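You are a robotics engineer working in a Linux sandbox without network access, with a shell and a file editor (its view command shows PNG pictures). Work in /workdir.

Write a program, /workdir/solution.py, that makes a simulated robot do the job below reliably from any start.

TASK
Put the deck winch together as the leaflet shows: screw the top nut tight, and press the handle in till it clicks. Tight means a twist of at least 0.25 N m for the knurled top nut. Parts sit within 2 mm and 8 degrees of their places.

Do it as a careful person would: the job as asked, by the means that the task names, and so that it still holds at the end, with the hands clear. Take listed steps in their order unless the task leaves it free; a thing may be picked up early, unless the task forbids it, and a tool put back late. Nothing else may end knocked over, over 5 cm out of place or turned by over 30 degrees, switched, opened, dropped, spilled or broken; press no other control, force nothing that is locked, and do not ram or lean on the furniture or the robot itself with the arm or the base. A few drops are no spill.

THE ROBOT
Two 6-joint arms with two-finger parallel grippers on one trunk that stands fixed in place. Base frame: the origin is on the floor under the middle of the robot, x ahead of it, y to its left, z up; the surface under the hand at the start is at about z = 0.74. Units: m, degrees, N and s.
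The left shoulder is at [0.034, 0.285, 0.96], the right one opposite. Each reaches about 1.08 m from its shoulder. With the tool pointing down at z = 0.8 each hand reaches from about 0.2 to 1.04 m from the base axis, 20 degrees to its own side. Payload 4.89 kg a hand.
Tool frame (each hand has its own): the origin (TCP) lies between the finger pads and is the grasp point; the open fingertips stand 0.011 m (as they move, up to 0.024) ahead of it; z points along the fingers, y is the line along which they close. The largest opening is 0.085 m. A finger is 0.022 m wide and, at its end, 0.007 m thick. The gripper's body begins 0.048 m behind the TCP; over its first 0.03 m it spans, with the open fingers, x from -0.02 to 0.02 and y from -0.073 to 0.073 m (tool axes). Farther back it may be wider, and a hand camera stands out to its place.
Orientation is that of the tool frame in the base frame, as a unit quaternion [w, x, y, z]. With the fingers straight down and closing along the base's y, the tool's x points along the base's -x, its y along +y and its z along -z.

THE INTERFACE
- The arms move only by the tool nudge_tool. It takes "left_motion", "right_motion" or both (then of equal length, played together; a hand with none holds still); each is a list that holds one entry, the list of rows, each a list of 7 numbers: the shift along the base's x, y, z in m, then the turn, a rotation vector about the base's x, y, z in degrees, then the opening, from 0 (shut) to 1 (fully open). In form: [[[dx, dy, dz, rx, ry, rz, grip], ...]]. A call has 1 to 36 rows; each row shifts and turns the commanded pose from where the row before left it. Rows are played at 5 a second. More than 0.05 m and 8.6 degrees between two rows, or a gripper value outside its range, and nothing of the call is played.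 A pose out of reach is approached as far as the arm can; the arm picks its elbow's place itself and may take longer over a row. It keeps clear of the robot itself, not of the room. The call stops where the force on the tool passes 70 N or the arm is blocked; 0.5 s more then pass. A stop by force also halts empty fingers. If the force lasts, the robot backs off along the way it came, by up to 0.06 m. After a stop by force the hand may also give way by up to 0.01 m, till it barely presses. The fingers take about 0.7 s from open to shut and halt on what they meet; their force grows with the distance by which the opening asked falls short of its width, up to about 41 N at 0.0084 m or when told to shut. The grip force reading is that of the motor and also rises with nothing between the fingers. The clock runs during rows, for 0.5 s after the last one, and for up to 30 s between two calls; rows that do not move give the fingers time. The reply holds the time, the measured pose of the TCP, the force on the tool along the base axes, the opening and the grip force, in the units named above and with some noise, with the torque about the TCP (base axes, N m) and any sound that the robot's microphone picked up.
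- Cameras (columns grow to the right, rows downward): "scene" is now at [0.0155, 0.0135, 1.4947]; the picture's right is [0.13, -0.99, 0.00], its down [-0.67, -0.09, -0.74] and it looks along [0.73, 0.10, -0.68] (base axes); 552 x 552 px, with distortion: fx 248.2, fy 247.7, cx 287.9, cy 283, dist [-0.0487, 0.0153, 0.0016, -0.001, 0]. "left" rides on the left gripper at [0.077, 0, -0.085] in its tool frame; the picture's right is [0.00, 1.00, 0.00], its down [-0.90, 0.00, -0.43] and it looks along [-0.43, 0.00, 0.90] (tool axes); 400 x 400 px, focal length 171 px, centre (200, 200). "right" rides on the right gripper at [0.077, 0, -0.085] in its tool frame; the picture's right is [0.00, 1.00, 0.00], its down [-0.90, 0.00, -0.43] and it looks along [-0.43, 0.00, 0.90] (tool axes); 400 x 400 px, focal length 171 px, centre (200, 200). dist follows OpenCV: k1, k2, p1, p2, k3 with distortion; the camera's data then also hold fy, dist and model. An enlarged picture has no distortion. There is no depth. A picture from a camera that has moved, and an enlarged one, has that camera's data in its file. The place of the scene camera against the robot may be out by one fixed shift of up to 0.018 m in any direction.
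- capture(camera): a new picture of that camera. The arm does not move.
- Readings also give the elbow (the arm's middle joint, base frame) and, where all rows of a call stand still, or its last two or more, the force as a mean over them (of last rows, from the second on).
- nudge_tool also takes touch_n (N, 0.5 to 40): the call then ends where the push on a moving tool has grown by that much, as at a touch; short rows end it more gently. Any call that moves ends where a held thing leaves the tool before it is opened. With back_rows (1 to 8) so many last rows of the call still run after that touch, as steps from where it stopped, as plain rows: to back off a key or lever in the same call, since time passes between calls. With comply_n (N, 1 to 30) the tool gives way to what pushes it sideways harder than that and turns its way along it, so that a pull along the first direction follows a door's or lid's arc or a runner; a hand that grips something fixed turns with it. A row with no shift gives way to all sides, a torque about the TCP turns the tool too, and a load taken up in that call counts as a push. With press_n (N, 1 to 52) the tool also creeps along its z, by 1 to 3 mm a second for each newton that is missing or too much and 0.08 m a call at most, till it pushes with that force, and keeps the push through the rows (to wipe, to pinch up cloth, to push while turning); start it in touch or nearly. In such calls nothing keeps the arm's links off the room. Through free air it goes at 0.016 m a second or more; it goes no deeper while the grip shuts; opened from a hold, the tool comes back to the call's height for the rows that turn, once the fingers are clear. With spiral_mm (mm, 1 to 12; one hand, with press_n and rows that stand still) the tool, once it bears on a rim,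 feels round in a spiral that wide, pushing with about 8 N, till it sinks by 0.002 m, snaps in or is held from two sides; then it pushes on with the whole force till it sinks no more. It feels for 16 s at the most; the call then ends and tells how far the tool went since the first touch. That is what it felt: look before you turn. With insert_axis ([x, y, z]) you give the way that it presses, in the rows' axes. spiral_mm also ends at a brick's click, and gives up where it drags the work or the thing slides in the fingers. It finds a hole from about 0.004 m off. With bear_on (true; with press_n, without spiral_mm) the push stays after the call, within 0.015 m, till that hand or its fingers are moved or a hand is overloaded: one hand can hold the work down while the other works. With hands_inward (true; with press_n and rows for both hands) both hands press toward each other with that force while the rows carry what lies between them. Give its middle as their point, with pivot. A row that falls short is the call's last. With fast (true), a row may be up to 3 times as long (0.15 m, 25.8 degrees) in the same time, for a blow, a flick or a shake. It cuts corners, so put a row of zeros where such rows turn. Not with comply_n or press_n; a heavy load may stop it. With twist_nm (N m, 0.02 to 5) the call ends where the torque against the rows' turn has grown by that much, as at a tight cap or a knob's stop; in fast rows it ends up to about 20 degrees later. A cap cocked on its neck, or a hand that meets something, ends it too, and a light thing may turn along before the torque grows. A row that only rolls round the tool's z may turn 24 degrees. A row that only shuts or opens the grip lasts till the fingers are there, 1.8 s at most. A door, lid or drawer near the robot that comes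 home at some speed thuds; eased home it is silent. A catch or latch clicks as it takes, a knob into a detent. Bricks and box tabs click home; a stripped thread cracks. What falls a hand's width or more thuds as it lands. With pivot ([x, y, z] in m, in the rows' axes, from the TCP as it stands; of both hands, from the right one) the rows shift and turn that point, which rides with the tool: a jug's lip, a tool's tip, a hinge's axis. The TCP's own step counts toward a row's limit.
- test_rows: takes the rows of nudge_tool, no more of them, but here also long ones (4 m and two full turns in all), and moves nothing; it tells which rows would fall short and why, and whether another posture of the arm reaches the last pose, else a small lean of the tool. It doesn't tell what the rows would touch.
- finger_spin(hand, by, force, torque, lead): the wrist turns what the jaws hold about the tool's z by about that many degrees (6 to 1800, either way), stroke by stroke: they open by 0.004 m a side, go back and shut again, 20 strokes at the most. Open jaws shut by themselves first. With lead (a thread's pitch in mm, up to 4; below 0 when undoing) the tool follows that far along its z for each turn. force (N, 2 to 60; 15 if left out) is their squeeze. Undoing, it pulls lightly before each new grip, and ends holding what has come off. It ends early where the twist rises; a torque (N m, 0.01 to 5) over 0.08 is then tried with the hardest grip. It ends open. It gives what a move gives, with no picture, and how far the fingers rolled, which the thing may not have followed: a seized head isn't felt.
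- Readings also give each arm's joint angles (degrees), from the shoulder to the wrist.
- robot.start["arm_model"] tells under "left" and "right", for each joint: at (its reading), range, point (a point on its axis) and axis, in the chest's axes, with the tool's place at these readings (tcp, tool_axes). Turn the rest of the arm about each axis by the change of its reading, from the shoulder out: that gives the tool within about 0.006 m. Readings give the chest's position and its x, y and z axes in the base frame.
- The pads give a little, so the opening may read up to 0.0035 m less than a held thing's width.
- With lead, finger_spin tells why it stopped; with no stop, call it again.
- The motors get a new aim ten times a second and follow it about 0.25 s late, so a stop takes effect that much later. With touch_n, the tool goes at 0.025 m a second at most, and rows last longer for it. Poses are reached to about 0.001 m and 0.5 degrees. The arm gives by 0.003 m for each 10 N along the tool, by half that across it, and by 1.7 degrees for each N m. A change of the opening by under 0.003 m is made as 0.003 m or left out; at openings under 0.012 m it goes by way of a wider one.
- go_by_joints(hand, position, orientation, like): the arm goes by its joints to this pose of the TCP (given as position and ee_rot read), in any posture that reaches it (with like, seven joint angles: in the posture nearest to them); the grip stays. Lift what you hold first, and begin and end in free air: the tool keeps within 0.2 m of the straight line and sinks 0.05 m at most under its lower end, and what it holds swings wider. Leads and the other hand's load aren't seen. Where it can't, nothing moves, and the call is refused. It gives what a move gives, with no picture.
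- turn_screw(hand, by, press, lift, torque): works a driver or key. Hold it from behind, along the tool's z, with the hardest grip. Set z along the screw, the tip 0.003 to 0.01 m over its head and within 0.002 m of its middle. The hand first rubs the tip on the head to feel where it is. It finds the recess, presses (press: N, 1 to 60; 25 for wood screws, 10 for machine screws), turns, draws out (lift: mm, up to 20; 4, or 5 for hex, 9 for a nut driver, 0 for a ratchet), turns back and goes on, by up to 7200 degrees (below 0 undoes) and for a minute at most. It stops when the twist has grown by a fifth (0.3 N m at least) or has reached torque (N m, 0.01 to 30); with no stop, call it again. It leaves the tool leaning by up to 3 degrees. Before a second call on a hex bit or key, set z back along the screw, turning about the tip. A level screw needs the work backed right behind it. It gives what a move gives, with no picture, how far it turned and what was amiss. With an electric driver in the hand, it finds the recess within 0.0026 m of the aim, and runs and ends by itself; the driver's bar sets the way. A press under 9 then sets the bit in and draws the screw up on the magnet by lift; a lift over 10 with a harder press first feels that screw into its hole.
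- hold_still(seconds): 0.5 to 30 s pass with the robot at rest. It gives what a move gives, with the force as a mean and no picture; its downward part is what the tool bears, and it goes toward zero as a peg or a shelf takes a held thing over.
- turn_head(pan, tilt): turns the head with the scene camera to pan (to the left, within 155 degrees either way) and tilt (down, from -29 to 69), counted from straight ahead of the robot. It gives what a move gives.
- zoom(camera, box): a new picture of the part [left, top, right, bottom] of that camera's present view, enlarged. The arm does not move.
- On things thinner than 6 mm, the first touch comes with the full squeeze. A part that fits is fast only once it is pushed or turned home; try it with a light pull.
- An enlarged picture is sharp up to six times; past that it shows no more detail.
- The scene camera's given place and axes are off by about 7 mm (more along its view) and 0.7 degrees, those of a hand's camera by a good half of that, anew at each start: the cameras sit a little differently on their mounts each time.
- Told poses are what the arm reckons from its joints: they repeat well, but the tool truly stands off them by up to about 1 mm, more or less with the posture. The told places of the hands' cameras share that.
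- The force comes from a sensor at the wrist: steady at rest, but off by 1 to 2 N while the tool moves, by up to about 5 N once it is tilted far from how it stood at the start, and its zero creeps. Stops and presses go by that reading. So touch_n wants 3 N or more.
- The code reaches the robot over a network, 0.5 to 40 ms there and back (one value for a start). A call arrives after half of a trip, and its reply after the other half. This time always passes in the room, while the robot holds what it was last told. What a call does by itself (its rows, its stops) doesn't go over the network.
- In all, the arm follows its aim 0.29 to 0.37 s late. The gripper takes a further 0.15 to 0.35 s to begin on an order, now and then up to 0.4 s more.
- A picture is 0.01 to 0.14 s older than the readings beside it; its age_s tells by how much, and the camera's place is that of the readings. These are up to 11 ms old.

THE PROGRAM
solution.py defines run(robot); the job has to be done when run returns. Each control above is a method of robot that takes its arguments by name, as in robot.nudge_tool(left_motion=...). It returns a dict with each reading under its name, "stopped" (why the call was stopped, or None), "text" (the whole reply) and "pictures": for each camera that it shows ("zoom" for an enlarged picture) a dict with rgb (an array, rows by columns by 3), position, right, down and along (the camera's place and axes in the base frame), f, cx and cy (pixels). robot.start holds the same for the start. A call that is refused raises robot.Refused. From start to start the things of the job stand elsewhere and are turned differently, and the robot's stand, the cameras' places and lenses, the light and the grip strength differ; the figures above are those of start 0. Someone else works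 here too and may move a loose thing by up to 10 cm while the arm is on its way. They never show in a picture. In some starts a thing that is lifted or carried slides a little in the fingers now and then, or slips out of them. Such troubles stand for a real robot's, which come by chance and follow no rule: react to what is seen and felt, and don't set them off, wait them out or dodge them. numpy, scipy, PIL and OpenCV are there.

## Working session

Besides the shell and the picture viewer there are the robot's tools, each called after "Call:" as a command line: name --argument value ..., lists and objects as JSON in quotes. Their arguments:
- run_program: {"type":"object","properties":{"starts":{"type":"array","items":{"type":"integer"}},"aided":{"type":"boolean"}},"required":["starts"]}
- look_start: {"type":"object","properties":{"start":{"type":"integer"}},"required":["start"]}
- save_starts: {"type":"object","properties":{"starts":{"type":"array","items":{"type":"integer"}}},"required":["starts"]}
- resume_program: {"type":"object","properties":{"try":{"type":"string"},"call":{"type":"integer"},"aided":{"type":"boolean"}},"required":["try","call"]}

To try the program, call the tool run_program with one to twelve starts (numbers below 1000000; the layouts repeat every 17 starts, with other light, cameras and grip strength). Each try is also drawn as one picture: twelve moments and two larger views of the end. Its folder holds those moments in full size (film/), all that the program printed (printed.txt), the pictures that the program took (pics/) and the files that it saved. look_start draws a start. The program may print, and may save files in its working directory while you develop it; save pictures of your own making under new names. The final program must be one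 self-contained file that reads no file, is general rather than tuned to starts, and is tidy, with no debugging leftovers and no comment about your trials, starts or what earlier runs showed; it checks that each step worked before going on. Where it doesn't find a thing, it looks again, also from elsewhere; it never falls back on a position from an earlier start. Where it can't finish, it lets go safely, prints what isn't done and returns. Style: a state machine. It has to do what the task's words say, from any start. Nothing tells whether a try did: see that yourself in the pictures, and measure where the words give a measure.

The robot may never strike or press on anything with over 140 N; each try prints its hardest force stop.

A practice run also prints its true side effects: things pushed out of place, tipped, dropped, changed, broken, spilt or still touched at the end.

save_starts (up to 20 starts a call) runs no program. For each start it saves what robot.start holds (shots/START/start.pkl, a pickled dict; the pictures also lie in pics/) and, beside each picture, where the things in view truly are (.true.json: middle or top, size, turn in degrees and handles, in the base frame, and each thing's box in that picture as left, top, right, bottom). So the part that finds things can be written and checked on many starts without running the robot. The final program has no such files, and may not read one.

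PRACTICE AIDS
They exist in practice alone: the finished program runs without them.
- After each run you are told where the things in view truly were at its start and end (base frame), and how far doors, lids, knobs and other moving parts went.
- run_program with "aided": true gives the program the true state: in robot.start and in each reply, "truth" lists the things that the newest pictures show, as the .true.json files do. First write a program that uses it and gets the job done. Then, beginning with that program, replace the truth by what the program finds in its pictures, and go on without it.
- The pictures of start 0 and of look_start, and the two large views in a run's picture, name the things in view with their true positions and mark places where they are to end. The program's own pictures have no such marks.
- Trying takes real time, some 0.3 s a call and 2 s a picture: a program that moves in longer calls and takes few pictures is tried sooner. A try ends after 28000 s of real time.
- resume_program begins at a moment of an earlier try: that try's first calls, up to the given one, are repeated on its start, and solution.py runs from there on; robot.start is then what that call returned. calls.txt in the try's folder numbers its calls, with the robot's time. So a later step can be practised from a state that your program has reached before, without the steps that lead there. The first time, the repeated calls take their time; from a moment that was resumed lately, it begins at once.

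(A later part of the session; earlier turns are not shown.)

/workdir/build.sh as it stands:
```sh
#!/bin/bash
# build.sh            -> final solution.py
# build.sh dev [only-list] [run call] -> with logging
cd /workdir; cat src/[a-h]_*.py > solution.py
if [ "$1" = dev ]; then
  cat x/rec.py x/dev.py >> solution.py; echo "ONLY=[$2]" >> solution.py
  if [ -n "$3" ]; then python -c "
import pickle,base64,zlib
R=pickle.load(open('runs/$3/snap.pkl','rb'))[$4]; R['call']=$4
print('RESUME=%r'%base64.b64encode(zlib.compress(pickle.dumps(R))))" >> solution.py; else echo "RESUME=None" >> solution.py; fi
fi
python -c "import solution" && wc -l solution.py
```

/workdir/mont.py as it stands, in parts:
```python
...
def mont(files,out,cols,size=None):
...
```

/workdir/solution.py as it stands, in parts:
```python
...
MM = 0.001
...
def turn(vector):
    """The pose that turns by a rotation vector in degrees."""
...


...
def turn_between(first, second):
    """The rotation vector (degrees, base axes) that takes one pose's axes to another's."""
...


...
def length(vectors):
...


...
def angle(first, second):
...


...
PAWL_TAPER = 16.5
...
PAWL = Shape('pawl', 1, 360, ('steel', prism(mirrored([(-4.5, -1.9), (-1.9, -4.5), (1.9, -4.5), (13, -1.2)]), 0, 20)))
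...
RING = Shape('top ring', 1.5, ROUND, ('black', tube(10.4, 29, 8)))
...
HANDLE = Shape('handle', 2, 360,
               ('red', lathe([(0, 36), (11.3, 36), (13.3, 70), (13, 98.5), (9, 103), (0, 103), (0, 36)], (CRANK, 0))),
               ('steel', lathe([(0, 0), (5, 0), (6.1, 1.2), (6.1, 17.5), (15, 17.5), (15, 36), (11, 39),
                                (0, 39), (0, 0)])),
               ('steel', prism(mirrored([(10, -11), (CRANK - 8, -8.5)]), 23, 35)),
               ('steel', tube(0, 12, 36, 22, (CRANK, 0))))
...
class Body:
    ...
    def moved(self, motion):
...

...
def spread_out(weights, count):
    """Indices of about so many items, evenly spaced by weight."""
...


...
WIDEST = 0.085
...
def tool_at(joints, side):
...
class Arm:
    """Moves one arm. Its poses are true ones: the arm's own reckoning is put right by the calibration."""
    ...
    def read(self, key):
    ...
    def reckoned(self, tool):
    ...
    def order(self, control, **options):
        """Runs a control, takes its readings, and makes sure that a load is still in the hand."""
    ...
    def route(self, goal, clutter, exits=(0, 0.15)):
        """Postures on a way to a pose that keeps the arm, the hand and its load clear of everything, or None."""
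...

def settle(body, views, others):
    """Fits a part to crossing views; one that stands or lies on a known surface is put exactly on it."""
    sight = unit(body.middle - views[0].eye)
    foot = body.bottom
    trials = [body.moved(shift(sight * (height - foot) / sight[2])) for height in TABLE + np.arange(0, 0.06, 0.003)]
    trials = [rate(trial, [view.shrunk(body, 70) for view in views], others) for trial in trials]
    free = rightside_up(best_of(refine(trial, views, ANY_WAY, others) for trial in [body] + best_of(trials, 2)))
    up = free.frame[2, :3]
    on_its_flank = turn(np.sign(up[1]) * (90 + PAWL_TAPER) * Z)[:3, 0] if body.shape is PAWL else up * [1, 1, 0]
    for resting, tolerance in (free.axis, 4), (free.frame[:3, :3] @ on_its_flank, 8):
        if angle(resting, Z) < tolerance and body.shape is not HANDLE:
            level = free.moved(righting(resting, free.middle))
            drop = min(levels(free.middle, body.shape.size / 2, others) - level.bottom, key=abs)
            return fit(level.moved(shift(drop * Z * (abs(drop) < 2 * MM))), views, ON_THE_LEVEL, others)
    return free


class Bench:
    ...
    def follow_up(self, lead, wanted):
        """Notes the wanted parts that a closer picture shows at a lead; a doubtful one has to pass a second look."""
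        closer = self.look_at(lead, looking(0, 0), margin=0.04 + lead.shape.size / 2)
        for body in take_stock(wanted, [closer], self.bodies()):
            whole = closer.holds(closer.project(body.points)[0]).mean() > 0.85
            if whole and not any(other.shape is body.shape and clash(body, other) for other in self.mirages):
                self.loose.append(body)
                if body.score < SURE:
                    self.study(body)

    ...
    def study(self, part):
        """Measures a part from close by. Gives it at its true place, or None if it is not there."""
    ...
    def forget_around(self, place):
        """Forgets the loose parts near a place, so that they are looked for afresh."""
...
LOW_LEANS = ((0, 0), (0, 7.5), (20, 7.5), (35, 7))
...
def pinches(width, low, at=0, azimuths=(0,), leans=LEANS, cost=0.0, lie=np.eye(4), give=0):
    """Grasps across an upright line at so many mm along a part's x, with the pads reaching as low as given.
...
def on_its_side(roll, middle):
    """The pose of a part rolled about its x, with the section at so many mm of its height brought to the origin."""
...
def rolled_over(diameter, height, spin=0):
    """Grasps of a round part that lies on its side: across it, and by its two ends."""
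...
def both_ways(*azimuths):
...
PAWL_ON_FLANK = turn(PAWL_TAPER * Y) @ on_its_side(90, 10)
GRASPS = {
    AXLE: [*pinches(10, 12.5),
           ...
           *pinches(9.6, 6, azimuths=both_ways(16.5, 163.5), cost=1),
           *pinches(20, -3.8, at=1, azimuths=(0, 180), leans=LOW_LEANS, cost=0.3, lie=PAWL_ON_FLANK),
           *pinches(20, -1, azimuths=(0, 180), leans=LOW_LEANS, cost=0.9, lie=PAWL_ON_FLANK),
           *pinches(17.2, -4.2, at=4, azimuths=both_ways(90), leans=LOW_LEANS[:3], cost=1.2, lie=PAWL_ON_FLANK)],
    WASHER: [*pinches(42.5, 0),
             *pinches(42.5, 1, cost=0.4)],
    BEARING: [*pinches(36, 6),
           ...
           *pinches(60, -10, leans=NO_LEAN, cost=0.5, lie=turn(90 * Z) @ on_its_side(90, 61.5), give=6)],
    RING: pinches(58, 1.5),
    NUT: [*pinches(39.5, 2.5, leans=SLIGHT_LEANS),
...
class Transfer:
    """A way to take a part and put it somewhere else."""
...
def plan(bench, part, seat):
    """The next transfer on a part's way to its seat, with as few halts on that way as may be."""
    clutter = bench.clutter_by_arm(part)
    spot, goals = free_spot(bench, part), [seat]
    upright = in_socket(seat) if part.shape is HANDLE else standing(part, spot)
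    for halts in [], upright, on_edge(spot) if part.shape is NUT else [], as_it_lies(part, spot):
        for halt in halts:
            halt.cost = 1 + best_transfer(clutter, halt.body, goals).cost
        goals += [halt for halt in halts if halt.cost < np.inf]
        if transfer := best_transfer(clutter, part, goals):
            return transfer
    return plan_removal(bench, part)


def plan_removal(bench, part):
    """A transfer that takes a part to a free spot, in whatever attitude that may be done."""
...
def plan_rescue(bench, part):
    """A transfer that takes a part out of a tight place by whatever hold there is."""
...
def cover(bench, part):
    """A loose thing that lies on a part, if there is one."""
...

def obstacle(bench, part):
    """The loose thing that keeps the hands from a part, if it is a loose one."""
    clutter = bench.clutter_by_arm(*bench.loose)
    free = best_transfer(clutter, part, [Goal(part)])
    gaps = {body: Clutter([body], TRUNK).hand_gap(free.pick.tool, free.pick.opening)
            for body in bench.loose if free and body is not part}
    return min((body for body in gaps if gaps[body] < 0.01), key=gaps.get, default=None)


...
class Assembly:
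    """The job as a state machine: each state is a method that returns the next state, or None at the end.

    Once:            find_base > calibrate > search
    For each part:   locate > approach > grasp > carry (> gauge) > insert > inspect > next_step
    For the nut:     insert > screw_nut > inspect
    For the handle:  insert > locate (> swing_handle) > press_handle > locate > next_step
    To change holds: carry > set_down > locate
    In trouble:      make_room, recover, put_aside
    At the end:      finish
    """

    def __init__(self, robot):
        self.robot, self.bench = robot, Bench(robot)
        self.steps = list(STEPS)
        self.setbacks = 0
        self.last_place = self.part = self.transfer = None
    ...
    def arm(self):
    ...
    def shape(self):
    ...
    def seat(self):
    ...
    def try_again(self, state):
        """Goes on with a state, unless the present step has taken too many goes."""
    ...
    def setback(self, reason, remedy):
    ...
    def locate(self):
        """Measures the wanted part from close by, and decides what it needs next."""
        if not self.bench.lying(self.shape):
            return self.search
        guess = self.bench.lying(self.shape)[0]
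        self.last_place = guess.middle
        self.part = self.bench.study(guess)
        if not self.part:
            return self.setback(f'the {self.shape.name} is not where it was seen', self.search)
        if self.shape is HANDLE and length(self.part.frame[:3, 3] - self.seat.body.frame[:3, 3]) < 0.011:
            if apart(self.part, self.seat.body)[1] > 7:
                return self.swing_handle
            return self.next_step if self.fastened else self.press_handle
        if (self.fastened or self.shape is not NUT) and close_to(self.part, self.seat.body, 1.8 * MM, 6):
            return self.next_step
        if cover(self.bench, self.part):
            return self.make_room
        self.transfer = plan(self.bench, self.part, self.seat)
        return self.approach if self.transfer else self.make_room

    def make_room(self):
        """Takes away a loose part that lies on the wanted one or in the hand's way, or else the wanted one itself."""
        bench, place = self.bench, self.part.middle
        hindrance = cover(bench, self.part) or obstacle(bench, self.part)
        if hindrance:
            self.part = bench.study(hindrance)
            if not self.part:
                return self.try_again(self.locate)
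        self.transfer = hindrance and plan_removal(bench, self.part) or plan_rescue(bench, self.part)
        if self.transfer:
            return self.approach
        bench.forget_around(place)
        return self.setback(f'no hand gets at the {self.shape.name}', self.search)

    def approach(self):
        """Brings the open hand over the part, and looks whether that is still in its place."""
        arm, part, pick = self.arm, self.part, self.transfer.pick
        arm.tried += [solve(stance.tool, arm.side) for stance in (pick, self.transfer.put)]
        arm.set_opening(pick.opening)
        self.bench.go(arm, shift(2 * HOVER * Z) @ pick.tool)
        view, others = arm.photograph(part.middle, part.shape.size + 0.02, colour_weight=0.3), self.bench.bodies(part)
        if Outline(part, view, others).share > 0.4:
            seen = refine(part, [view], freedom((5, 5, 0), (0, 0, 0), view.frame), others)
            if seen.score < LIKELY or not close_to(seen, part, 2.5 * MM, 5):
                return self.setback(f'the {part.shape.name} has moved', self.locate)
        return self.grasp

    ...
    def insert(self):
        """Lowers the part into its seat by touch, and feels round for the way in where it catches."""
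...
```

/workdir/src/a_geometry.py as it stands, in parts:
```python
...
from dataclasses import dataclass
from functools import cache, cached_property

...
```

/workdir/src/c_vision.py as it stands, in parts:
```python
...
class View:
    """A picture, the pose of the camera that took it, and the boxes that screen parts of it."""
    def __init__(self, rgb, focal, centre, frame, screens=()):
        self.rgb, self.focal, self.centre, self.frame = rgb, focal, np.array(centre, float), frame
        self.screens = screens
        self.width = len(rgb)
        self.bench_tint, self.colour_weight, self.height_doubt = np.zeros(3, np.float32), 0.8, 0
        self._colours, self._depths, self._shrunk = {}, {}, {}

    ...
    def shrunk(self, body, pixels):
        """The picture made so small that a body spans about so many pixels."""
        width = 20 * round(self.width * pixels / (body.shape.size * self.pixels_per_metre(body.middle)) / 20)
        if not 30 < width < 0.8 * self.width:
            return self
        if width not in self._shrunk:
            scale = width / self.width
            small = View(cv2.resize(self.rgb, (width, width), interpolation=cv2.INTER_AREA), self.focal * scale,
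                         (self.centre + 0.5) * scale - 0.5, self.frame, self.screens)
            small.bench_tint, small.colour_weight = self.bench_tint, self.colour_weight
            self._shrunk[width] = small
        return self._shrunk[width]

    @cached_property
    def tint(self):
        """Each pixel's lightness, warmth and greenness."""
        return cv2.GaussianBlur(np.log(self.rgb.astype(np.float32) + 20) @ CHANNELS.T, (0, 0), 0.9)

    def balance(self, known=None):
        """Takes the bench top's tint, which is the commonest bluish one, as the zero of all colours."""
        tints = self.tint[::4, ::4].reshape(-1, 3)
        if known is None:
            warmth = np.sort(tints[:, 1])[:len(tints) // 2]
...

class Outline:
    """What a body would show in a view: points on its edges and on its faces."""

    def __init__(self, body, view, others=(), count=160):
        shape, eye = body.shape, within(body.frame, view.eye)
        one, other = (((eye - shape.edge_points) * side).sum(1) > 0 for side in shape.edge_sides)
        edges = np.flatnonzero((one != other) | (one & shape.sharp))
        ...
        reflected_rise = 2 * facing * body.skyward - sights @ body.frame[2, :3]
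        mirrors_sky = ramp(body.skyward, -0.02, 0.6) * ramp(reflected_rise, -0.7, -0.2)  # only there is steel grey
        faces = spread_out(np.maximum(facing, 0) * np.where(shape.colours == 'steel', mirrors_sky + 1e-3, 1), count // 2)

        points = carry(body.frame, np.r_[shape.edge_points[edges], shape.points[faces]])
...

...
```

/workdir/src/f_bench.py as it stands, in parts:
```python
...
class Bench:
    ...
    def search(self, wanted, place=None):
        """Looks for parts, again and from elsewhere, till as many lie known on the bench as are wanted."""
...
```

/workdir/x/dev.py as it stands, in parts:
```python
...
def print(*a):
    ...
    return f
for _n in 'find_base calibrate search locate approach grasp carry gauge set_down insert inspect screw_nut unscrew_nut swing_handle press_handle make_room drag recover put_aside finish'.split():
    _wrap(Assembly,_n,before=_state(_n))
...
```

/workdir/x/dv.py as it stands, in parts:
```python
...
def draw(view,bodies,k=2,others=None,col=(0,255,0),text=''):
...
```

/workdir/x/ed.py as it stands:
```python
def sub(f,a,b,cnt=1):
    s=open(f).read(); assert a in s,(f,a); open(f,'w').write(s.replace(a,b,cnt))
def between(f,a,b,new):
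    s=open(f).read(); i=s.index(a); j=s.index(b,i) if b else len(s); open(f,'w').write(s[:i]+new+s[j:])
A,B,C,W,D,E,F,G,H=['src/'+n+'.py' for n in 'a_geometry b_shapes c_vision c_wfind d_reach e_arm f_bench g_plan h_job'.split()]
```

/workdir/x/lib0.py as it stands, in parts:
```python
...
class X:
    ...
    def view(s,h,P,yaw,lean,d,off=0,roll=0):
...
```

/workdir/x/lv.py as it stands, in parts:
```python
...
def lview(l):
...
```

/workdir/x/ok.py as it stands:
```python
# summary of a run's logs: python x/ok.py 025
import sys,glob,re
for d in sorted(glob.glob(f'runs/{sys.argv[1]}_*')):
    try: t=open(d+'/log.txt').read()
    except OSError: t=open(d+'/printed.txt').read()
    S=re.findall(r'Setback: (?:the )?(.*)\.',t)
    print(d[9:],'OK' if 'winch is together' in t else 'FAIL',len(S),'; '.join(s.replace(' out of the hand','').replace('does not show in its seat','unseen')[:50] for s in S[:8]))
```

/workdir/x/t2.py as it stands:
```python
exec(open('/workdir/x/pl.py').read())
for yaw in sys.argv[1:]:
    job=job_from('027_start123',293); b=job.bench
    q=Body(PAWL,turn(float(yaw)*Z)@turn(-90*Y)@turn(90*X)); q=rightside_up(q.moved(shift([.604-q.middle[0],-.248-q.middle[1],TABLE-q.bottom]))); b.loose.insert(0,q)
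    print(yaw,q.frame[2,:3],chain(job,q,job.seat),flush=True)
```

```bash
cd /workdir && python - <<'E'
exec(open('x/ed.py').read())
sub(C,'''        faces = spread_out(np.maximum(facing, 0) * np.where(shape.colours == 'steel', mirrors_sky + 1e-3, 1), count // 2)
''','''        true_to_colour = np.where(shape.colours == 'steel', mirrors_sky + 1e-3, 1)
        faces = spread_out(np.maximum(facing, 0) * true_to_colour, count // 2)
''')
sub(C,"  # only there is steel grey","")
sub(G,"GRASPS = {","PAWL_ON_END = turn(-90 * Y) @ on_its_side(90, 10)\nGRASPS = {")
sub(G,'''cost=1.2, lie=PAWL_ON_FLANK)],
''','''cost=1.2, lie=PAWL_ON_FLANK),
           *pinches(20, -3.3, azimuths=(0, 180), leans=LOW_LEANS, cost=1, lie=PAWL_ON_END),
           *pinches(9, -3.3, azimuths=both_ways(90), leans=LOW_LEANS, cost=1, lie=PAWL_ON_END)],
''')
sub(G,'''           *pinches(20, -3.8, at=1,''','''           *pinches(9, 1.5, azimuths=(0, 180), leans=[(45, -6.3)], cost=1),
           *pinches(20, -3.8, at=1,''')
sub(G,'''             *pinches(42.5, 1, cost=0.4)],''','''             *pinches(42.5, 1, cost=0.4),
             *rolled_over(42.5, 5)],''')
sub(G,'''    RING: pinches(58, 1.5),''','''    RING: [*pinches(58, 1.5),
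           *rolled_over(58, 8)],''')
between(F,"    up = free.frame[2, :3]\n","            level = free.moved(righting",'''    for up, tolerance in ways_to_rest(free):
        resting = free.frame[:3, :3] @ up
        if angle(resting, Z) < tolerance:
''')
sub(F,"def settle(body, views, others):",'''def ways_to_rest(body):
    """The directions in a part that may point up when it rests on the level, each with the degrees it may seem off."""
    up = body.frame[2, :3]
    if body.shape is PAWL:
        return [(Z, 4), (turn(np.sign(up[1]) * (90 + PAWL_TAPER) * Z)[:3, 0], 8), (X, 8)]
    return [] if body.shape is HANDLE else [(Z, 4), (up * [1, 1, 0], 8)]


def settle(body, views, others):''')
sub(F,"                self.loose.append(body)\n","                self.loose.insert(0, body)\n")
sub(G,'''    return plan_removal(bench, part)


def plan_removal''','''    return Transfer()


def plan_removal''')
sub(G,"def obstacle(bench, part):",'''def intruder(bench, part, seat):
    """The loose thing, other than a part itself, that lies on the winch nearest to the part's seat, if any does."""
    strays = [body for body in bench.loose if body is not part and length((body.middle - bench.base.middle)[:2]) < 0.07]
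    return min(strays, key=lambda body: length(body.middle - seat.body.middle), default=None)


def obstacle(bench, part):''')
sub(H,"        if cover(self.bench, self.part):\n","        if cover(self.bench, self.part):\n")
between(H,'''        """Takes away a loose part that lies on the wanted one''','''        if self.transfer:
            return self.approach
        bench.forget''','''        """Takes away a loose part that is in the way of the wanted one, or else gets that one into the open."""
        bench, part, place = self.bench, self.part, self.part.middle
        hindrance = cover(bench, part) or intruder(bench, part, self.seat)
        self.transfer = Transfer() if hindrance else plan_removal(bench, part)
        if not self.transfer and (hindrance := hindrance or obstacle(bench, part)):
            self.part = bench.study(hindrance)
            if not self.part:
                return self.try_again(self.locate)
            self.transfer = plan_removal(bench, self.part)
        self.transfer = self.transfer or plan_rescue(bench, self.part)
''')
E
./build.sh; awk 'length>120' solution.py; python x/lint.py
(timeout 500 python x/t2.py 0 130 > /tmp/a.txt & timeout 500 python x/t2.py 76 40 > /tmp/b.txt; wait); cat /tmp/a.txt /tmp/b.txt
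```

```text
2100 solution.py
blank runs 0 trailing 0
0 [1. 0. 0.] left pick 45 put 45 w 9.0 cost 1.96 0.35 0.33 goal 1.6 3s | left pick 10 put 10 w 17.6 cost 0.17 0.07 0.36 goal 0.0 0s SEAT
130 [1. 0. 0.] right pick 45 put 45 w 9.0 cost 1.96 0.17 0.46 goal 1.6 3s | right pick 10 put 10 w 17.6 cost 0.17 0.07 0.36 goal 0.0 0s SEAT
76 [1. 0. 0.] right pick 45 put 45 w 9.0 cost 1.96 0.08 0.46 goal 1.6 3s | right pick 10 put 10 w 17.6 cost 0.17 0.07 0.36 goal 0.0 0s SEAT
40 [1. 0. 0.] right pick 45 put 45 w 9.0 cost 1.96 0.25 0.46 goal 1.6 3s | right pick 10 put 10 w 17.6 cost 0.17 0.07 0.36 goal 0.0 0s SEAT
```

```bash
cd /workdir && python - <<'E'
exec(open('x/ed.py').read())
between(H,'''        """Takes away a loose part that is in the way''','''    def approach(self):''','''        """Where a part has no way to its seat, chooses what to move first: a thing in its way, or the part itself."""
        bench, part = self.bench, self.part
        hindrance = cover(bench, part) or intruder(bench, part, self.seat)
        if not hindrance and not plan_removal(bench, part):
            hindrance = obstacle(bench, part)
        self.part = bench.study(hindrance) if hindrance else part
        return self.take_away if self.part else self.try_again(self.locate)

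    def take_away(self):
        """Finds a hold by which the chosen part can be brought into the open."""
        self.transfer = plan_removal(self.bench, self.part) or plan_rescue(self.bench, self.part)
        if self.transfer:
            return self.approach
        self.bench.forget_around(self.part.middle)
        return self.setback(f'no hand gets at the {self.part.shape.name}', self.search)

''')
sub(H,"make_room, recover, put_aside","make_room > take_away > approach, or recover (> put_aside)")
sub('x/dev.py',"make_room drag","make_room take_away")
E
cat > x/chaos3.py <<'E'

# lets go part-way through a carry, while moving
LIMIT=6000; DONE=set(); _travel=Arm.travel
def _travel3(arm,goal,clutter):
    k=14-len(JOB[0].steps); rng=np.random.default_rng([k,int(JOB[0].bench.arms[0].mount[0,3]*1e7)%9973])
    if arm.load and STATE[0]=='carry' and k not in DONE:
        DONE.add(k)
        if rng.random()<CHAOS.get(k,0) and (P:=arm.route(goal,clutter)) and len(P)>6:
            n=rng.integers(4,len(P)); aims=[arm.aim]+[arm.reckoned(tool_at(j,arm.side)) for j in P[1:n+2]]
            rows=[[*map(float,np.r_[b[:3,3]-a[:3,3],turn_between(a,b)]),float(arm.opening/WIDEST if i<n-3 else min(1,(arm.width+.006)/WIDEST))] for i,(a,b) in enumerate(itertools.pairwise(aims))]
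            rows+=[[0.]*6+[rows[-1][6]]]*5+[[0.]*6+[float(arm.opening/WIDEST)]]*4
            if len(rows)<=36:
                print('   CHAOS',arm.load.shape.name,(arm.load.moved(tool_at(P[n],arm.side)).middle/MM).round())
                arm.order(arm.robot.nudge_tool,**{arm.name+'_motion':[rows]})
    return _travel(arm,goal,clutter)
Arm.travel=_travel3
E
./build.sh; awk 'length>120' solution.py; python x/lint.py; cp solution.py keep/v028.py; ./build.sh dev; cat x/chaos3.py >> solution.py; echo "CHAOS={0:.5,1:.5,2:.5,3:.5,4:.7,5:.7,6:.4,7:.4,8:.4,9:.4,10:.3,11:.4,12:.4,13:.3}" >> solution.py; python -c "import solution"
```

```text
2101 solution.py
blank runs 0 trailing 0
2226 solution.py
```

Call:
run_program --starts '[130,131,132,133,134,135,136,137,138,139,140,141]'

```text
start 130: the program ran to its end; ended at 1644 s after 569 calls; force stops 0; side effects: none; picture: runs/028_start130/film.png
truly, at the start (base frame, m): gear axle middle [0.747, 0.296, 0.754], turned -11.0 degrees; winch gear middle [0.638, 0.029, 0.747], turned -119.0 degrees; winch pawl middle [0.778, 0.031, 0.75], turned -10.0 degrees; roller bearing middle [0.992, -0.056, 0.751], turned -144.0 degrees; winch gear middle [0.798, 0.337, 0.747], turned 178.0 degrees; roller bearing middle [0.875, -0.172, 0.751], turned -9.0 degrees; thrust washer middle [0.842, 0.221, 0.763], turned -91.0 degrees; bearing spacer middle [0.958, 0.026, 0.746], turned -180.0 degrees; winch drum middle [0.761, -0.459, 0.784], turned 175.0 degrees; top ring middle [0.838, 0.129, 0.765], turned -91.0 degrees; knurled top nut middle [0.55, 0.167, 0.746], turned 176.0 degrees; winch handle middle [0.726, -0.155, 0.755], turned 141.0 degrees; winch parts board middle [0.793, 0.17, 0.753],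 turned -91.0 degrees
truly, at the end (base frame, m): winch gear middle [0.79, -0.082, 0.781], turned 172.0 degrees; winch pawl middle [0.823, -0.054, 0.774], turned -90.0 degrees; roller bearing middle [0.992, -0.056, 0.751], turned -144.0 degrees; winch gear middle [0.79, -0.018, 0.781], turned 111.0 degrees; winch pawl middle [0.757, -0.046, 0.774], turned 90.0 degrees; roller bearing middle [0.875, -0.172, 0.751], turned -9.0 degrees; thrust washer middle [0.838, 0.136, 0.771], turned -97.0 degrees; bearing spacer middle [0.958, 0.026, 0.746], turned -180.0 degrees; winch drum middle [0.761, -0.459, 0.784], turned 175.0 degrees; top ring middle [0.838, 0.129, 0.765], turned -91.0 degrees; knurled top nut middle [0.55, 0.167, 0.746], turned 176.0 degrees; winch handle middle [0.727, -0.156, 0.755], turned 142.0 degrees
truly, parts that move: anchor down button slides from 0 (shut) to 3 (open) mm: -0 at the start, -0 to -0 on the way, -0 at the end
left 8

start 131: the program ran to its end; ended at 1945 s after 632 calls; force stops 0; side effects: none; picture: runs/028_start131/film.png
truly, at the start (base frame, m): gear axle middle [0.528, 0.162, 0.754], turned -73.0 degrees; winch gear middle [0.511, 0.09, 0.747], turned 6.0 degrees; winch pawl middle [0.678, -0.137, 0.75], turned -60.0 degrees; roller bearing middle [0.574, -0.163, 0.751], turned 108.0 degrees; gear axle middle [0.525, -0.096, 0.754], turned 34.0 degrees; winch gear middle [0.501, 0.207, 0.747], turned -40.0 degrees; winch pawl middle [0.5, 0.04, 0.75], turned 136.0 degrees; roller bearing middle [0.497, -0.007, 0.751], turned -81.0 degrees; thrust washer middle [0.708, 0.267, 0.763], turned -90.0 degrees; bearing spacer middle [0.841, -0.017, 0.746], turned 70.0 degrees; winch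 drum middle [0.536, -0.385, 0.784], turned 38.0 degrees; top ring middle [0.705, 0.175, 0.765], turned -90.0 degrees; knurled top nut middle [0.776, -0.013, 0.746], turned -105.0 degrees; winch handle middle [0.699, -0.411, 0.755], turned -106.0 degrees; handle rest middle [0.714, -0.295, 0.754], turned -103.0 degrees; winch parts board middle [0.66, 0.215, 0.753], turned -90.0 degrees
truly, at the end (base frame, m): 
truly, parts that move: anchor down button slides from 0 (shut) to 3 (open) mm: -0 at the start, -0 to -0 on the way, -0 at the end
left 9

start 132: the simulator could not run this start; take another

start 133: the simulator could not run this start; take another

start 134: the simulator could not run this start; take another

start 135: the program ran to its end; ended at 1661 s after 558 calls; force stops 0; side effects: none; picture: runs/028_start135/film.png
truly, at the start (base frame, m): winch gear middle [0.551, 0.249, 0.747], turned 151.0 degrees; winch pawl middle [0.537, -0.084, 0.75], turned -72.0 degrees; roller bearing middle [0.563, -0.155, 0.751], turned 153.0 degrees; winch gear middle [0.51, -0.025, 0.747], turned -170.0 degrees; winch pawl middle [0.655, -0.336, 0.75], turned 130.0 degrees; roller bearing middle [0.835, -0.098, 0.751], turned 97.0 degrees; thrust washer middle [0.758, 0.117, 0.763], turned -90.0 degrees; bearing spacer middle [0.624, -0.469, 0.746], turned 66.0 degrees; winch drum middle [0.528, -0.272, 0.784], turned 30.0 degrees; top ring middle [0.755, 0.025, 0.765], turned -90.0 degrees; knurled top nut middle [0.614, -0.006, 0.754], turned 79.0 degrees; winch handle middle [0.783, -0.376, 0.792], turned -76.0 degrees; handle rest middle [0.775, -0.46, 0.754], turned -90.0 degrees; leaflet middle [0.931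, -0.377, 0.873], turned -90.0 degrees; winch parts board middle [0.71, 0.065, 0.753], turned -90.0 degrees
truly, at the end (base frame, m): winch gear middle [0.69, -0.119, 0.781], turned 81.0 degrees; winch pawl middle [0.723, -0.155, 0.774], turned -90.0 degrees; roller bearing middle [0.69, -0.15, 0.806], turned 171.0 degrees; winch gear middle [0.691, -0.181, 0.781], turned -132.0 degrees; winch pawl middle [0.657, -0.146, 0.774], turned 90.0 degrees; roller bearing middle [0.69, -0.15, 0.84], turned 105.0 degrees; thrust washer middle [0.69, -0.15, 0.792], turned -119.0 degrees; winch drum middle [0.69, -0.15, 0.809], turned 52.0 degrees; top ring middle [0.69, -0.15, 0.857], turned -111.0 degrees; knurled top nut middle [0.69, -0.15, 0.867], turned 119.0 degrees; winch handle middle [0.689, -0.227, 0.908], turned -91.0 degrees
truly, parts that move: anchor down button slides from 0 (shut) to 3 (open) mm: -0 at the start, -0 to -0 on the way, -0 at the end
left 0

start 136: the simulator could not run this start; take another

start 137: the program ran to its end; ended at 1838 s after 577 calls; force stops 0; side effects: none; picture: runs/028_start137/film.png
truly, at the start (base frame, m): gear axle middle [0.635, -0.162, 0.754], turned -153.0 degrees; winch gear middle [0.519, -0.011, 0.747], turned -9.0 degrees; roller bearing middle [0.663, -0.272, 0.751], turned -155.0 degrees; winch gear middle [0.751, 0.309, 0.747], turned -70.0 degrees; roller bearing middle [0.599, -0.115, 0.751], turned 89.0 degrees; thrust washer middle [0.858, 0.167, 0.763], turned -90.0 degrees; bearing spacer middle [1.008, -0.019, 0.746], turned 92.0 degrees; winch drum middle [0.625, -0.383, 0.784], turned 121.0 degrees; top ring middle [0.855, 0.075, 0.765], turned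 -90.0 degrees; knurled top nut middle [0.687, 0.104, 0.746], turned -138.0 degrees; winch handle middle [0.855, -0.428, 0.797], turned -85.0 degrees; handle rest middle [0.855, -0.426, 0.754], turned -85.0 degrees
truly, at the end (base frame, m): gear axle middle [0.79, -0.132, 0.778], turned 161.0 degrees; winch gear middle [0.791, -0.068, 0.781], turned -39.0 degrees; roller bearing middle [0.79, -0.1, 0.84], turned 111.0 degrees; winch gear middle [0.79, -0.131, 0.781], turned -159.0 degrees; roller bearing middle [0.79, -0.1, 0.806], turned 86.0 degrees; thrust washer middle [0.79, -0.1, 0.792], turned -79.0 degrees; bearing spacer middle [0.79, -0.1, 0.823], turned 71.0 degrees; winch drum middle [0.79, -0.1, 0.809], turned 144.0 degrees; top ring middle [0.79, -0.1, 0.857], turned -99.0 degrees; knurled top nut middle [0.79, -0.1, 0.867], turned -52.0 degrees; winch handle middle [0.79, -0.177, 0.908], turned -90.0 degrees
truly, parts that move: anchor down button slides from 0 (shut) to 3 (open) mm: -0 at the start, -0 to -0 on the way, -0 at the end
left 0

start 138: the simulator could not run this start; take another

start 139: the simulator could not run this start; take another

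start 140: the program ran to its end; ended at 1227 s after 299 calls; force stops 0; side effects: none; picture: runs/028_start140/film.png
truly, at the start (base frame, m): gear axle middle [0.881, 0.324, 0.754], turned 147.0 degrees; winch gear middle [0.681, 0.133, 0.747], turned 78.0 degrees; winch pawl middle [0.653, 0.022, 0.75], turned 69.0 degrees; roller bearing middle [0.748, -0.084, 0.751], turned -160.0 degrees; gear axle middle [0.61, 0.187, 0.754], turned -148.0 degrees; winch gear middle [0.623, 0.248, 0.747], turned -79.0 degrees; winch pawl middle [0.657, -0.23, 0.75], turned 39.0 degrees; roller bearing middle [1.037, 0.032, 0.751], turned -71.0 degrees; thrust washer middle [0.908, 0.267, 0.763], turned -90.0 degrees; bearing spacer middle [0.804, -0.331, 0.746], turned -100.0 degrees; winch drum middle [0.808, -0.22, 0.784], turned -93.0 degrees; top ring middle [0.905, 0.175, 0.765], turned -90.0 degrees; knurled top nut middle [0.809, 0.081, 0.757], turned -60.0 degrees; winch handle middle [0.925, -0.312, 0.797], turned -90.0 degrees
truly, at the end (base frame, m): winch gear middle [0.681, 0.133, 0.747], turned 78.0 degrees; winch pawl middle [0.653, 0.022, 0.75], turned 69.0 degrees; roller bearing middle [0.748, -0.084, 0.751], turned -160.0 degrees; gear axle middle [0.828, 0.101, 0.745], turned -125.0 degrees; winch gear middle [0.623, 0.248, 0.747], turned -79.0 degrees; winch pawl middle [0.657, -0.23, 0.75], turned 39.0 degrees; roller bearing middle [1.037, 0.032, 0.751], turned -71.0 degrees; thrust washer middle [0.908, 0.267, 0.763], turned -90.0 degrees; bearing spacer middle [0.804, -0.331, 0.746], turned -100.0 degrees; winch drum middle [0.808, -0.22, 0.784], turned -93.0 degrees; top ring middle [0.905, 0.175, 0.765], turned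 -90.0 degrees; knurled top nut middle [0.809, 0.081, 0.757], turned -60.0 degrees; winch handle middle [0.925, -0.312, 0.797], turned -90.0 degrees
truly, parts that move: anchor down button slides from 0 (shut) to 3 (open) mm: -0 at the start, -0 to -0 on the way, -0 at the end
left 14

start 141: the simulator could not run this start; take another
```

```bash
cd /workdir; python x/ok.py 028 | cut -c1-330; for s in 130 131 132 133 134 135 136 137 138 139 140 141; do echo $s $(stat -c %y runs/028_start$s/solution.py runs/028_start$s/log.txt | cut -c12-19) drops $(grep -c CHAOS runs/028_start$s/log.txt) $(grep '^\[' runs/028_start$s/log.txt | tail -1 | cut -c1-80); done; free -m; uptime; ps aux --sort=-rss | head -5 | cut -c1-200
```

```text
start130 FAIL 9 gear axle slipped; fingers did not close on the gear; gear is not where it was seen; gear slipped; thrust washer slipped; no thrust washer is in sight; no thrust washer is in sight; no thrust washer is in sight
start131 FAIL 9 gear axle slipped; gear axle slipped; gear slipped; pawl slipped; pawl slipped; no pawl is in sight; no pawl is in sight; no pawl is in sight
start132 FAIL 0 
start133 FAIL 0 
start134 FAIL 0 
start135 OK 6 gear axle slipped; pawl slipped; roller bearing slipped; bearing spacer slipped; top ring slipped; left arm was stopped on its way: the arm fell shor
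start136 FAIL 0 
start137 OK 7 gear axle slipped; gear axle slipped; gear slipped; pawl slipped; thrust washer slipped; roller bearing slipped; top nut slipped
start138 FAIL 0 
start139 FAIL 0 
start140 FAIL 16 gear axle slipped; no hand gets at the gear axle; no hand gets at the gear axle; no hand gets at the gear axle; no hand gets at the gear axle; no hand gets at the gear axle; no hand gets at the gear axle; no hand gets at the gear axle
start141 FAIL 0 
130 12:24:56 13:08:08 drops 3 [568 t1639 r2585 c211] finish thrust washer
131 12:24:52 13:16:12 drops 5 [631 t1939 r3073 c378] finish pawl
132 12:24:04 12:25:56 drops 0 [39 t102 r111 c9] search gear axle
133 12:24:25 12:26:18 drops 0 [38 t98 r111 c9] search gear axle
134 12:24:55 12:26:44 drops 0 [38 t96 r107 c8] search gear axle
135 12:24:29 13:10:46 drops 4 [557 t1656 r2771 c195] finish
136 12:24:06 12:25:58 drops 0 [39 t99 r110 c9] search gear axle
137 12:24:29 13:13:33 drops 7 [576 t1832 r2937 c216] finish
138 12:24:06 12:25:52 drops 0 [37 t92 r103 c9] search gear axle
139 12:24:27 12:26:16 drops 0 [37 t92 r106 c8] search gear axle
140 12:24:52 13:08:02 drops 1 [297 t1188 r2553 c601] finish gear axle
141 12:24:06 12:25:51 drops 0 [37 t88 r103 c8] search gear axle
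               total        used        free      shared  buff/cache   available
Mem:            3984         381        3476          13         370        3603
Swap:              0           0           0
 13:18:15 up 1 day,  3:18,  0 users,  load average: 0.15, 0.53, 2.78
USER       PID %CPU %MEM    VSZ   RSS TTY      STAT START   TIME COMMAND
root         1  0.4  0.3  66384 14624 ?        S<Ll  2026   6:35 /process_api --firecracker-init --addr 0.0.0.0:2024 --max-ws-buffer-size 32768 --block-local-connections --log-vsock-port 5002 --contro
agent    26838  0.0  0.1   7112  4224 ?        R    13:18   0:00 ps aux --sort=-rss
agent    26734  0.0  0.0   6216  3436 ?        S    13:18   0:00 bash /dev/fd/3
```

```bash
cd /workdir && python - <<'E'
exec(open('x/ed.py').read())
between(C,"        if not 30 < width < 0.8 * self.width:","    @cached_property\n    def tint",'''        return resized(self, width) if 30 < width < 0.8 * self.width else self

''')
sub(C,"        self._colours, self._depths, self._shrunk = {}, {}, {}","        self._colours, self._depths = {}, {}")
sub(C,"class Outline:",'''@lru_cache(maxsize=12)
def resized(view, width):
    scale = width / view.width
    small = View(cv2.resize(view.rgb, (width, width), interpolation=cv2.INTER_AREA), view.focal * scale,
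                 (view.centre + 0.5) * scale - 0.5, view.frame, view.screens)
    small.bench_tint, small.colour_weight = view.bench_tint, view.colour_weight
    return small


class Outline:''')
sub(A,"import cache, cached_property","import cache, cached_property, lru_cache")
E
python x/mem.py | tail -3
for s in 130 131 140; do echo == $s; n=$(grep -n CHAOS runs/028_start$s/log.txt | tail -1 | cut -d: -f1); sed -n "$n,+16p" runs/028_start$s/log.txt | cut -c1-140; done
```

```text
top ring 291 anon ['241740'] peak 291
thrust washer 294 anon ['244396'] peak 294
gear axle 307 anon ['257520'] peak 306
== 130
   CHAOS thrust washer [829.  70. 813.]
Setback: the thrust washer slipped out of the hand.
[309 t932 r1886 c167] recover thrust washer
[309 t932 r1886 c167] search thrust washer
Setback: no thrust washer is in sight.
[373 t1106 r2060 c178] search thrust washer
Setback: no thrust washer is in sight.
[438 t1285 r2226 c189] search thrust washer
Setback: no thrust washer is in sight.
[503 t1464 r2399 c200] search thrust washer
Setback: no thrust washer is in sight.
[568 t1639 r2585 c211] finish thrust washer
Not done: thrust washer, roller bearing, bearing spacer, roller bearing, drum, top ring, top nut, handle
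== 131
   CHAOS pawl [654. -90. 845.]
Setback: the pawl slipped out of the hand.
[319 t949 r1915 c165] recover pawl
[319 t949 r1915 c165] search pawl
Setback: no pawl is in sight.
[396 t1204 r2203 c219] search pawl
Setback: no pawl is in sight.
[470 t1440 r2483 c268] search pawl
Setback: no pawl is in sight.
[550 t1677 r2772 c321] search pawl
Setback: no pawl is in sight.
[631 t1939 r3073 c378] finish pawl
Not done: pawl, thrust washer, roller bearing, bearing spacer, roller bearing, drum, top ring, top nut, handle
== 140
   CHAOS gear axle [838.  64. 834.]
Setback: the gear axle slipped out of the hand.
[144 t425 r1324 c133] recover gear axle
[144 t425 r1324 c133] search gear axle
   trace gear axle 0.08 [839.7  32.3 786.2] yaw -5 tilt 4 
   known gear axle 0.81 [828.3 101.2 746.5] yaw -125 tilt 90 
[153 t456 r1358 c135] locate gear axle
   study gear axle 0.86 [828.3 101.  745. ] yaw 141 tilt 90 
[157 t465 r1388 c151] make_room gear axle
[157 t465 r1391 c154] take_away gear axle
Setback: no hand gets at the gear axle.
[157 t465 r1403 c164] search gear axle
   known gear axle 0.81 [828.  101.3 747.2] yaw -125 tilt 91 
   known top nut 0.79 [808.6  80.7 761.5] yaw 173 tilt 40 
[163 t507 r1444 c166] locate gear axle
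   study gear axle 0.89 [828.4 101.1 745. ] yaw -33 tilt 90 
[167 t517 r1473 c183] make_room gear axle
```

```bash
cd /workdir && cat > x/sh.py <<'E'
# python x/sh.py cols size run:call:count ...
exec(open('x/lv.py').read().split("if __name__")[0])
ims=[]
for a in sys.argv[3:]:
    r,c,n=a.split(':'); L=pickle.load(open(f'runs/{r}/log.pkl','rb'))
    I=[i for i,l in enumerate(L) if (m:=re.search(r'#(\d+)',l['tag'])) and int(m[1])>=int(c)][:int(n)]
    for i in I:
        v,B=lview(L[i]); ims.append(draw(v,B[:1],int(sys.argv[2])/v.width,others=B,text=f"{r[-3:]} {i} {L[i]['tag']} "+(f"{B[0].score:.2f}" if B else '')))
mont(ims,'v/a.png',int(sys.argv[1]))
E
python x/sh.py 4 320 028_start130:310:4 028_start131:320:4 028_start140:145:4
```

```text
(no output)
```

View /workdir/v/a.png

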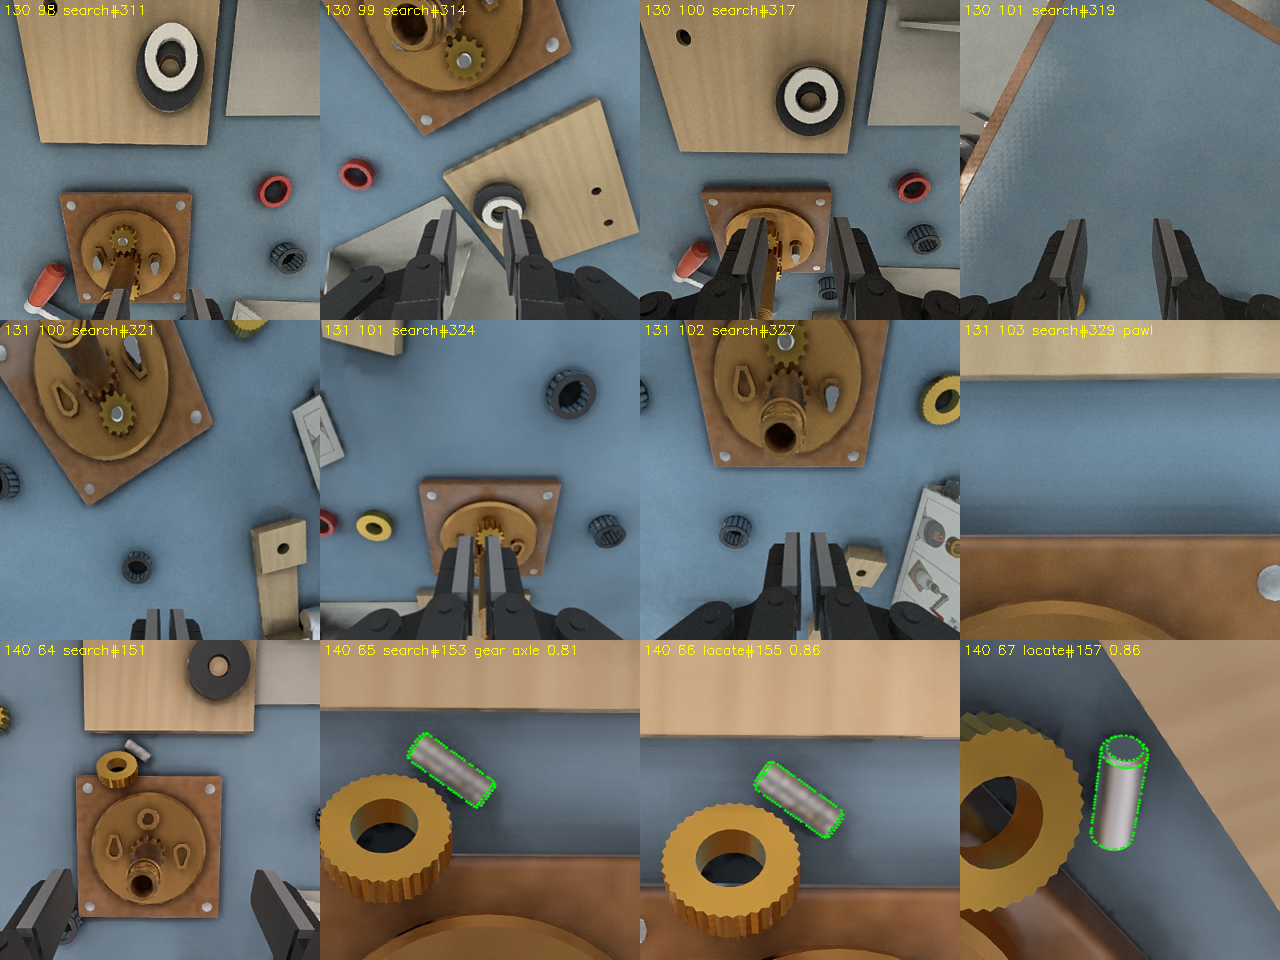

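```bash
cd /workdir && python x/sh.py 5 280 028_start131:331:20
```

```text
(no output)
```

View /workdir/v/a.png

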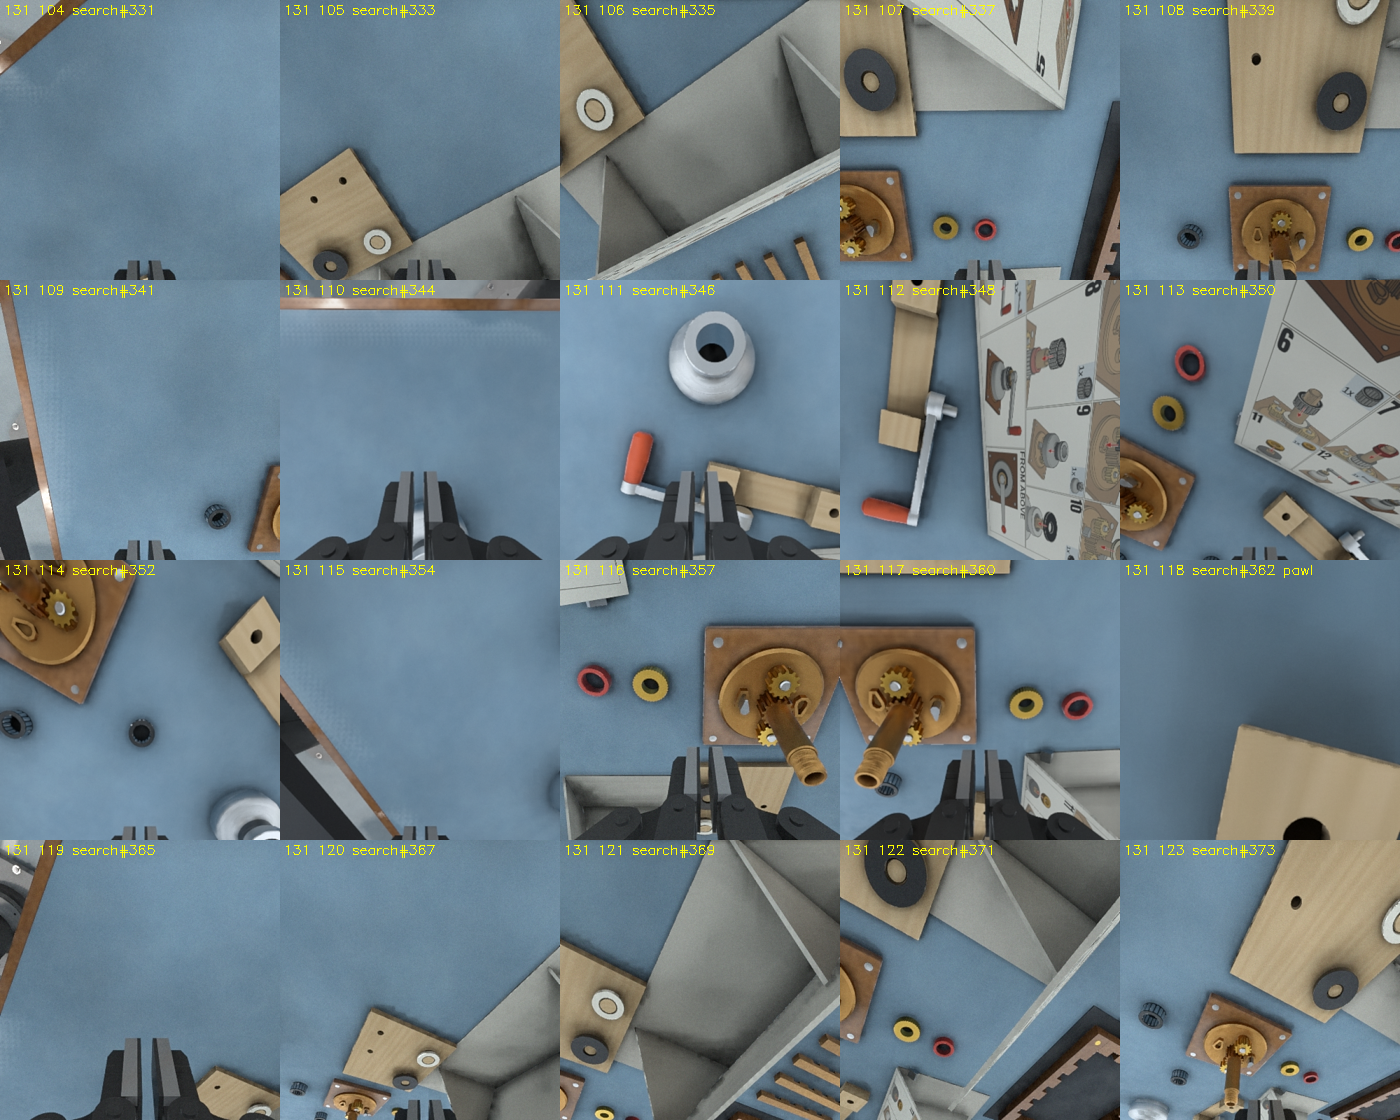

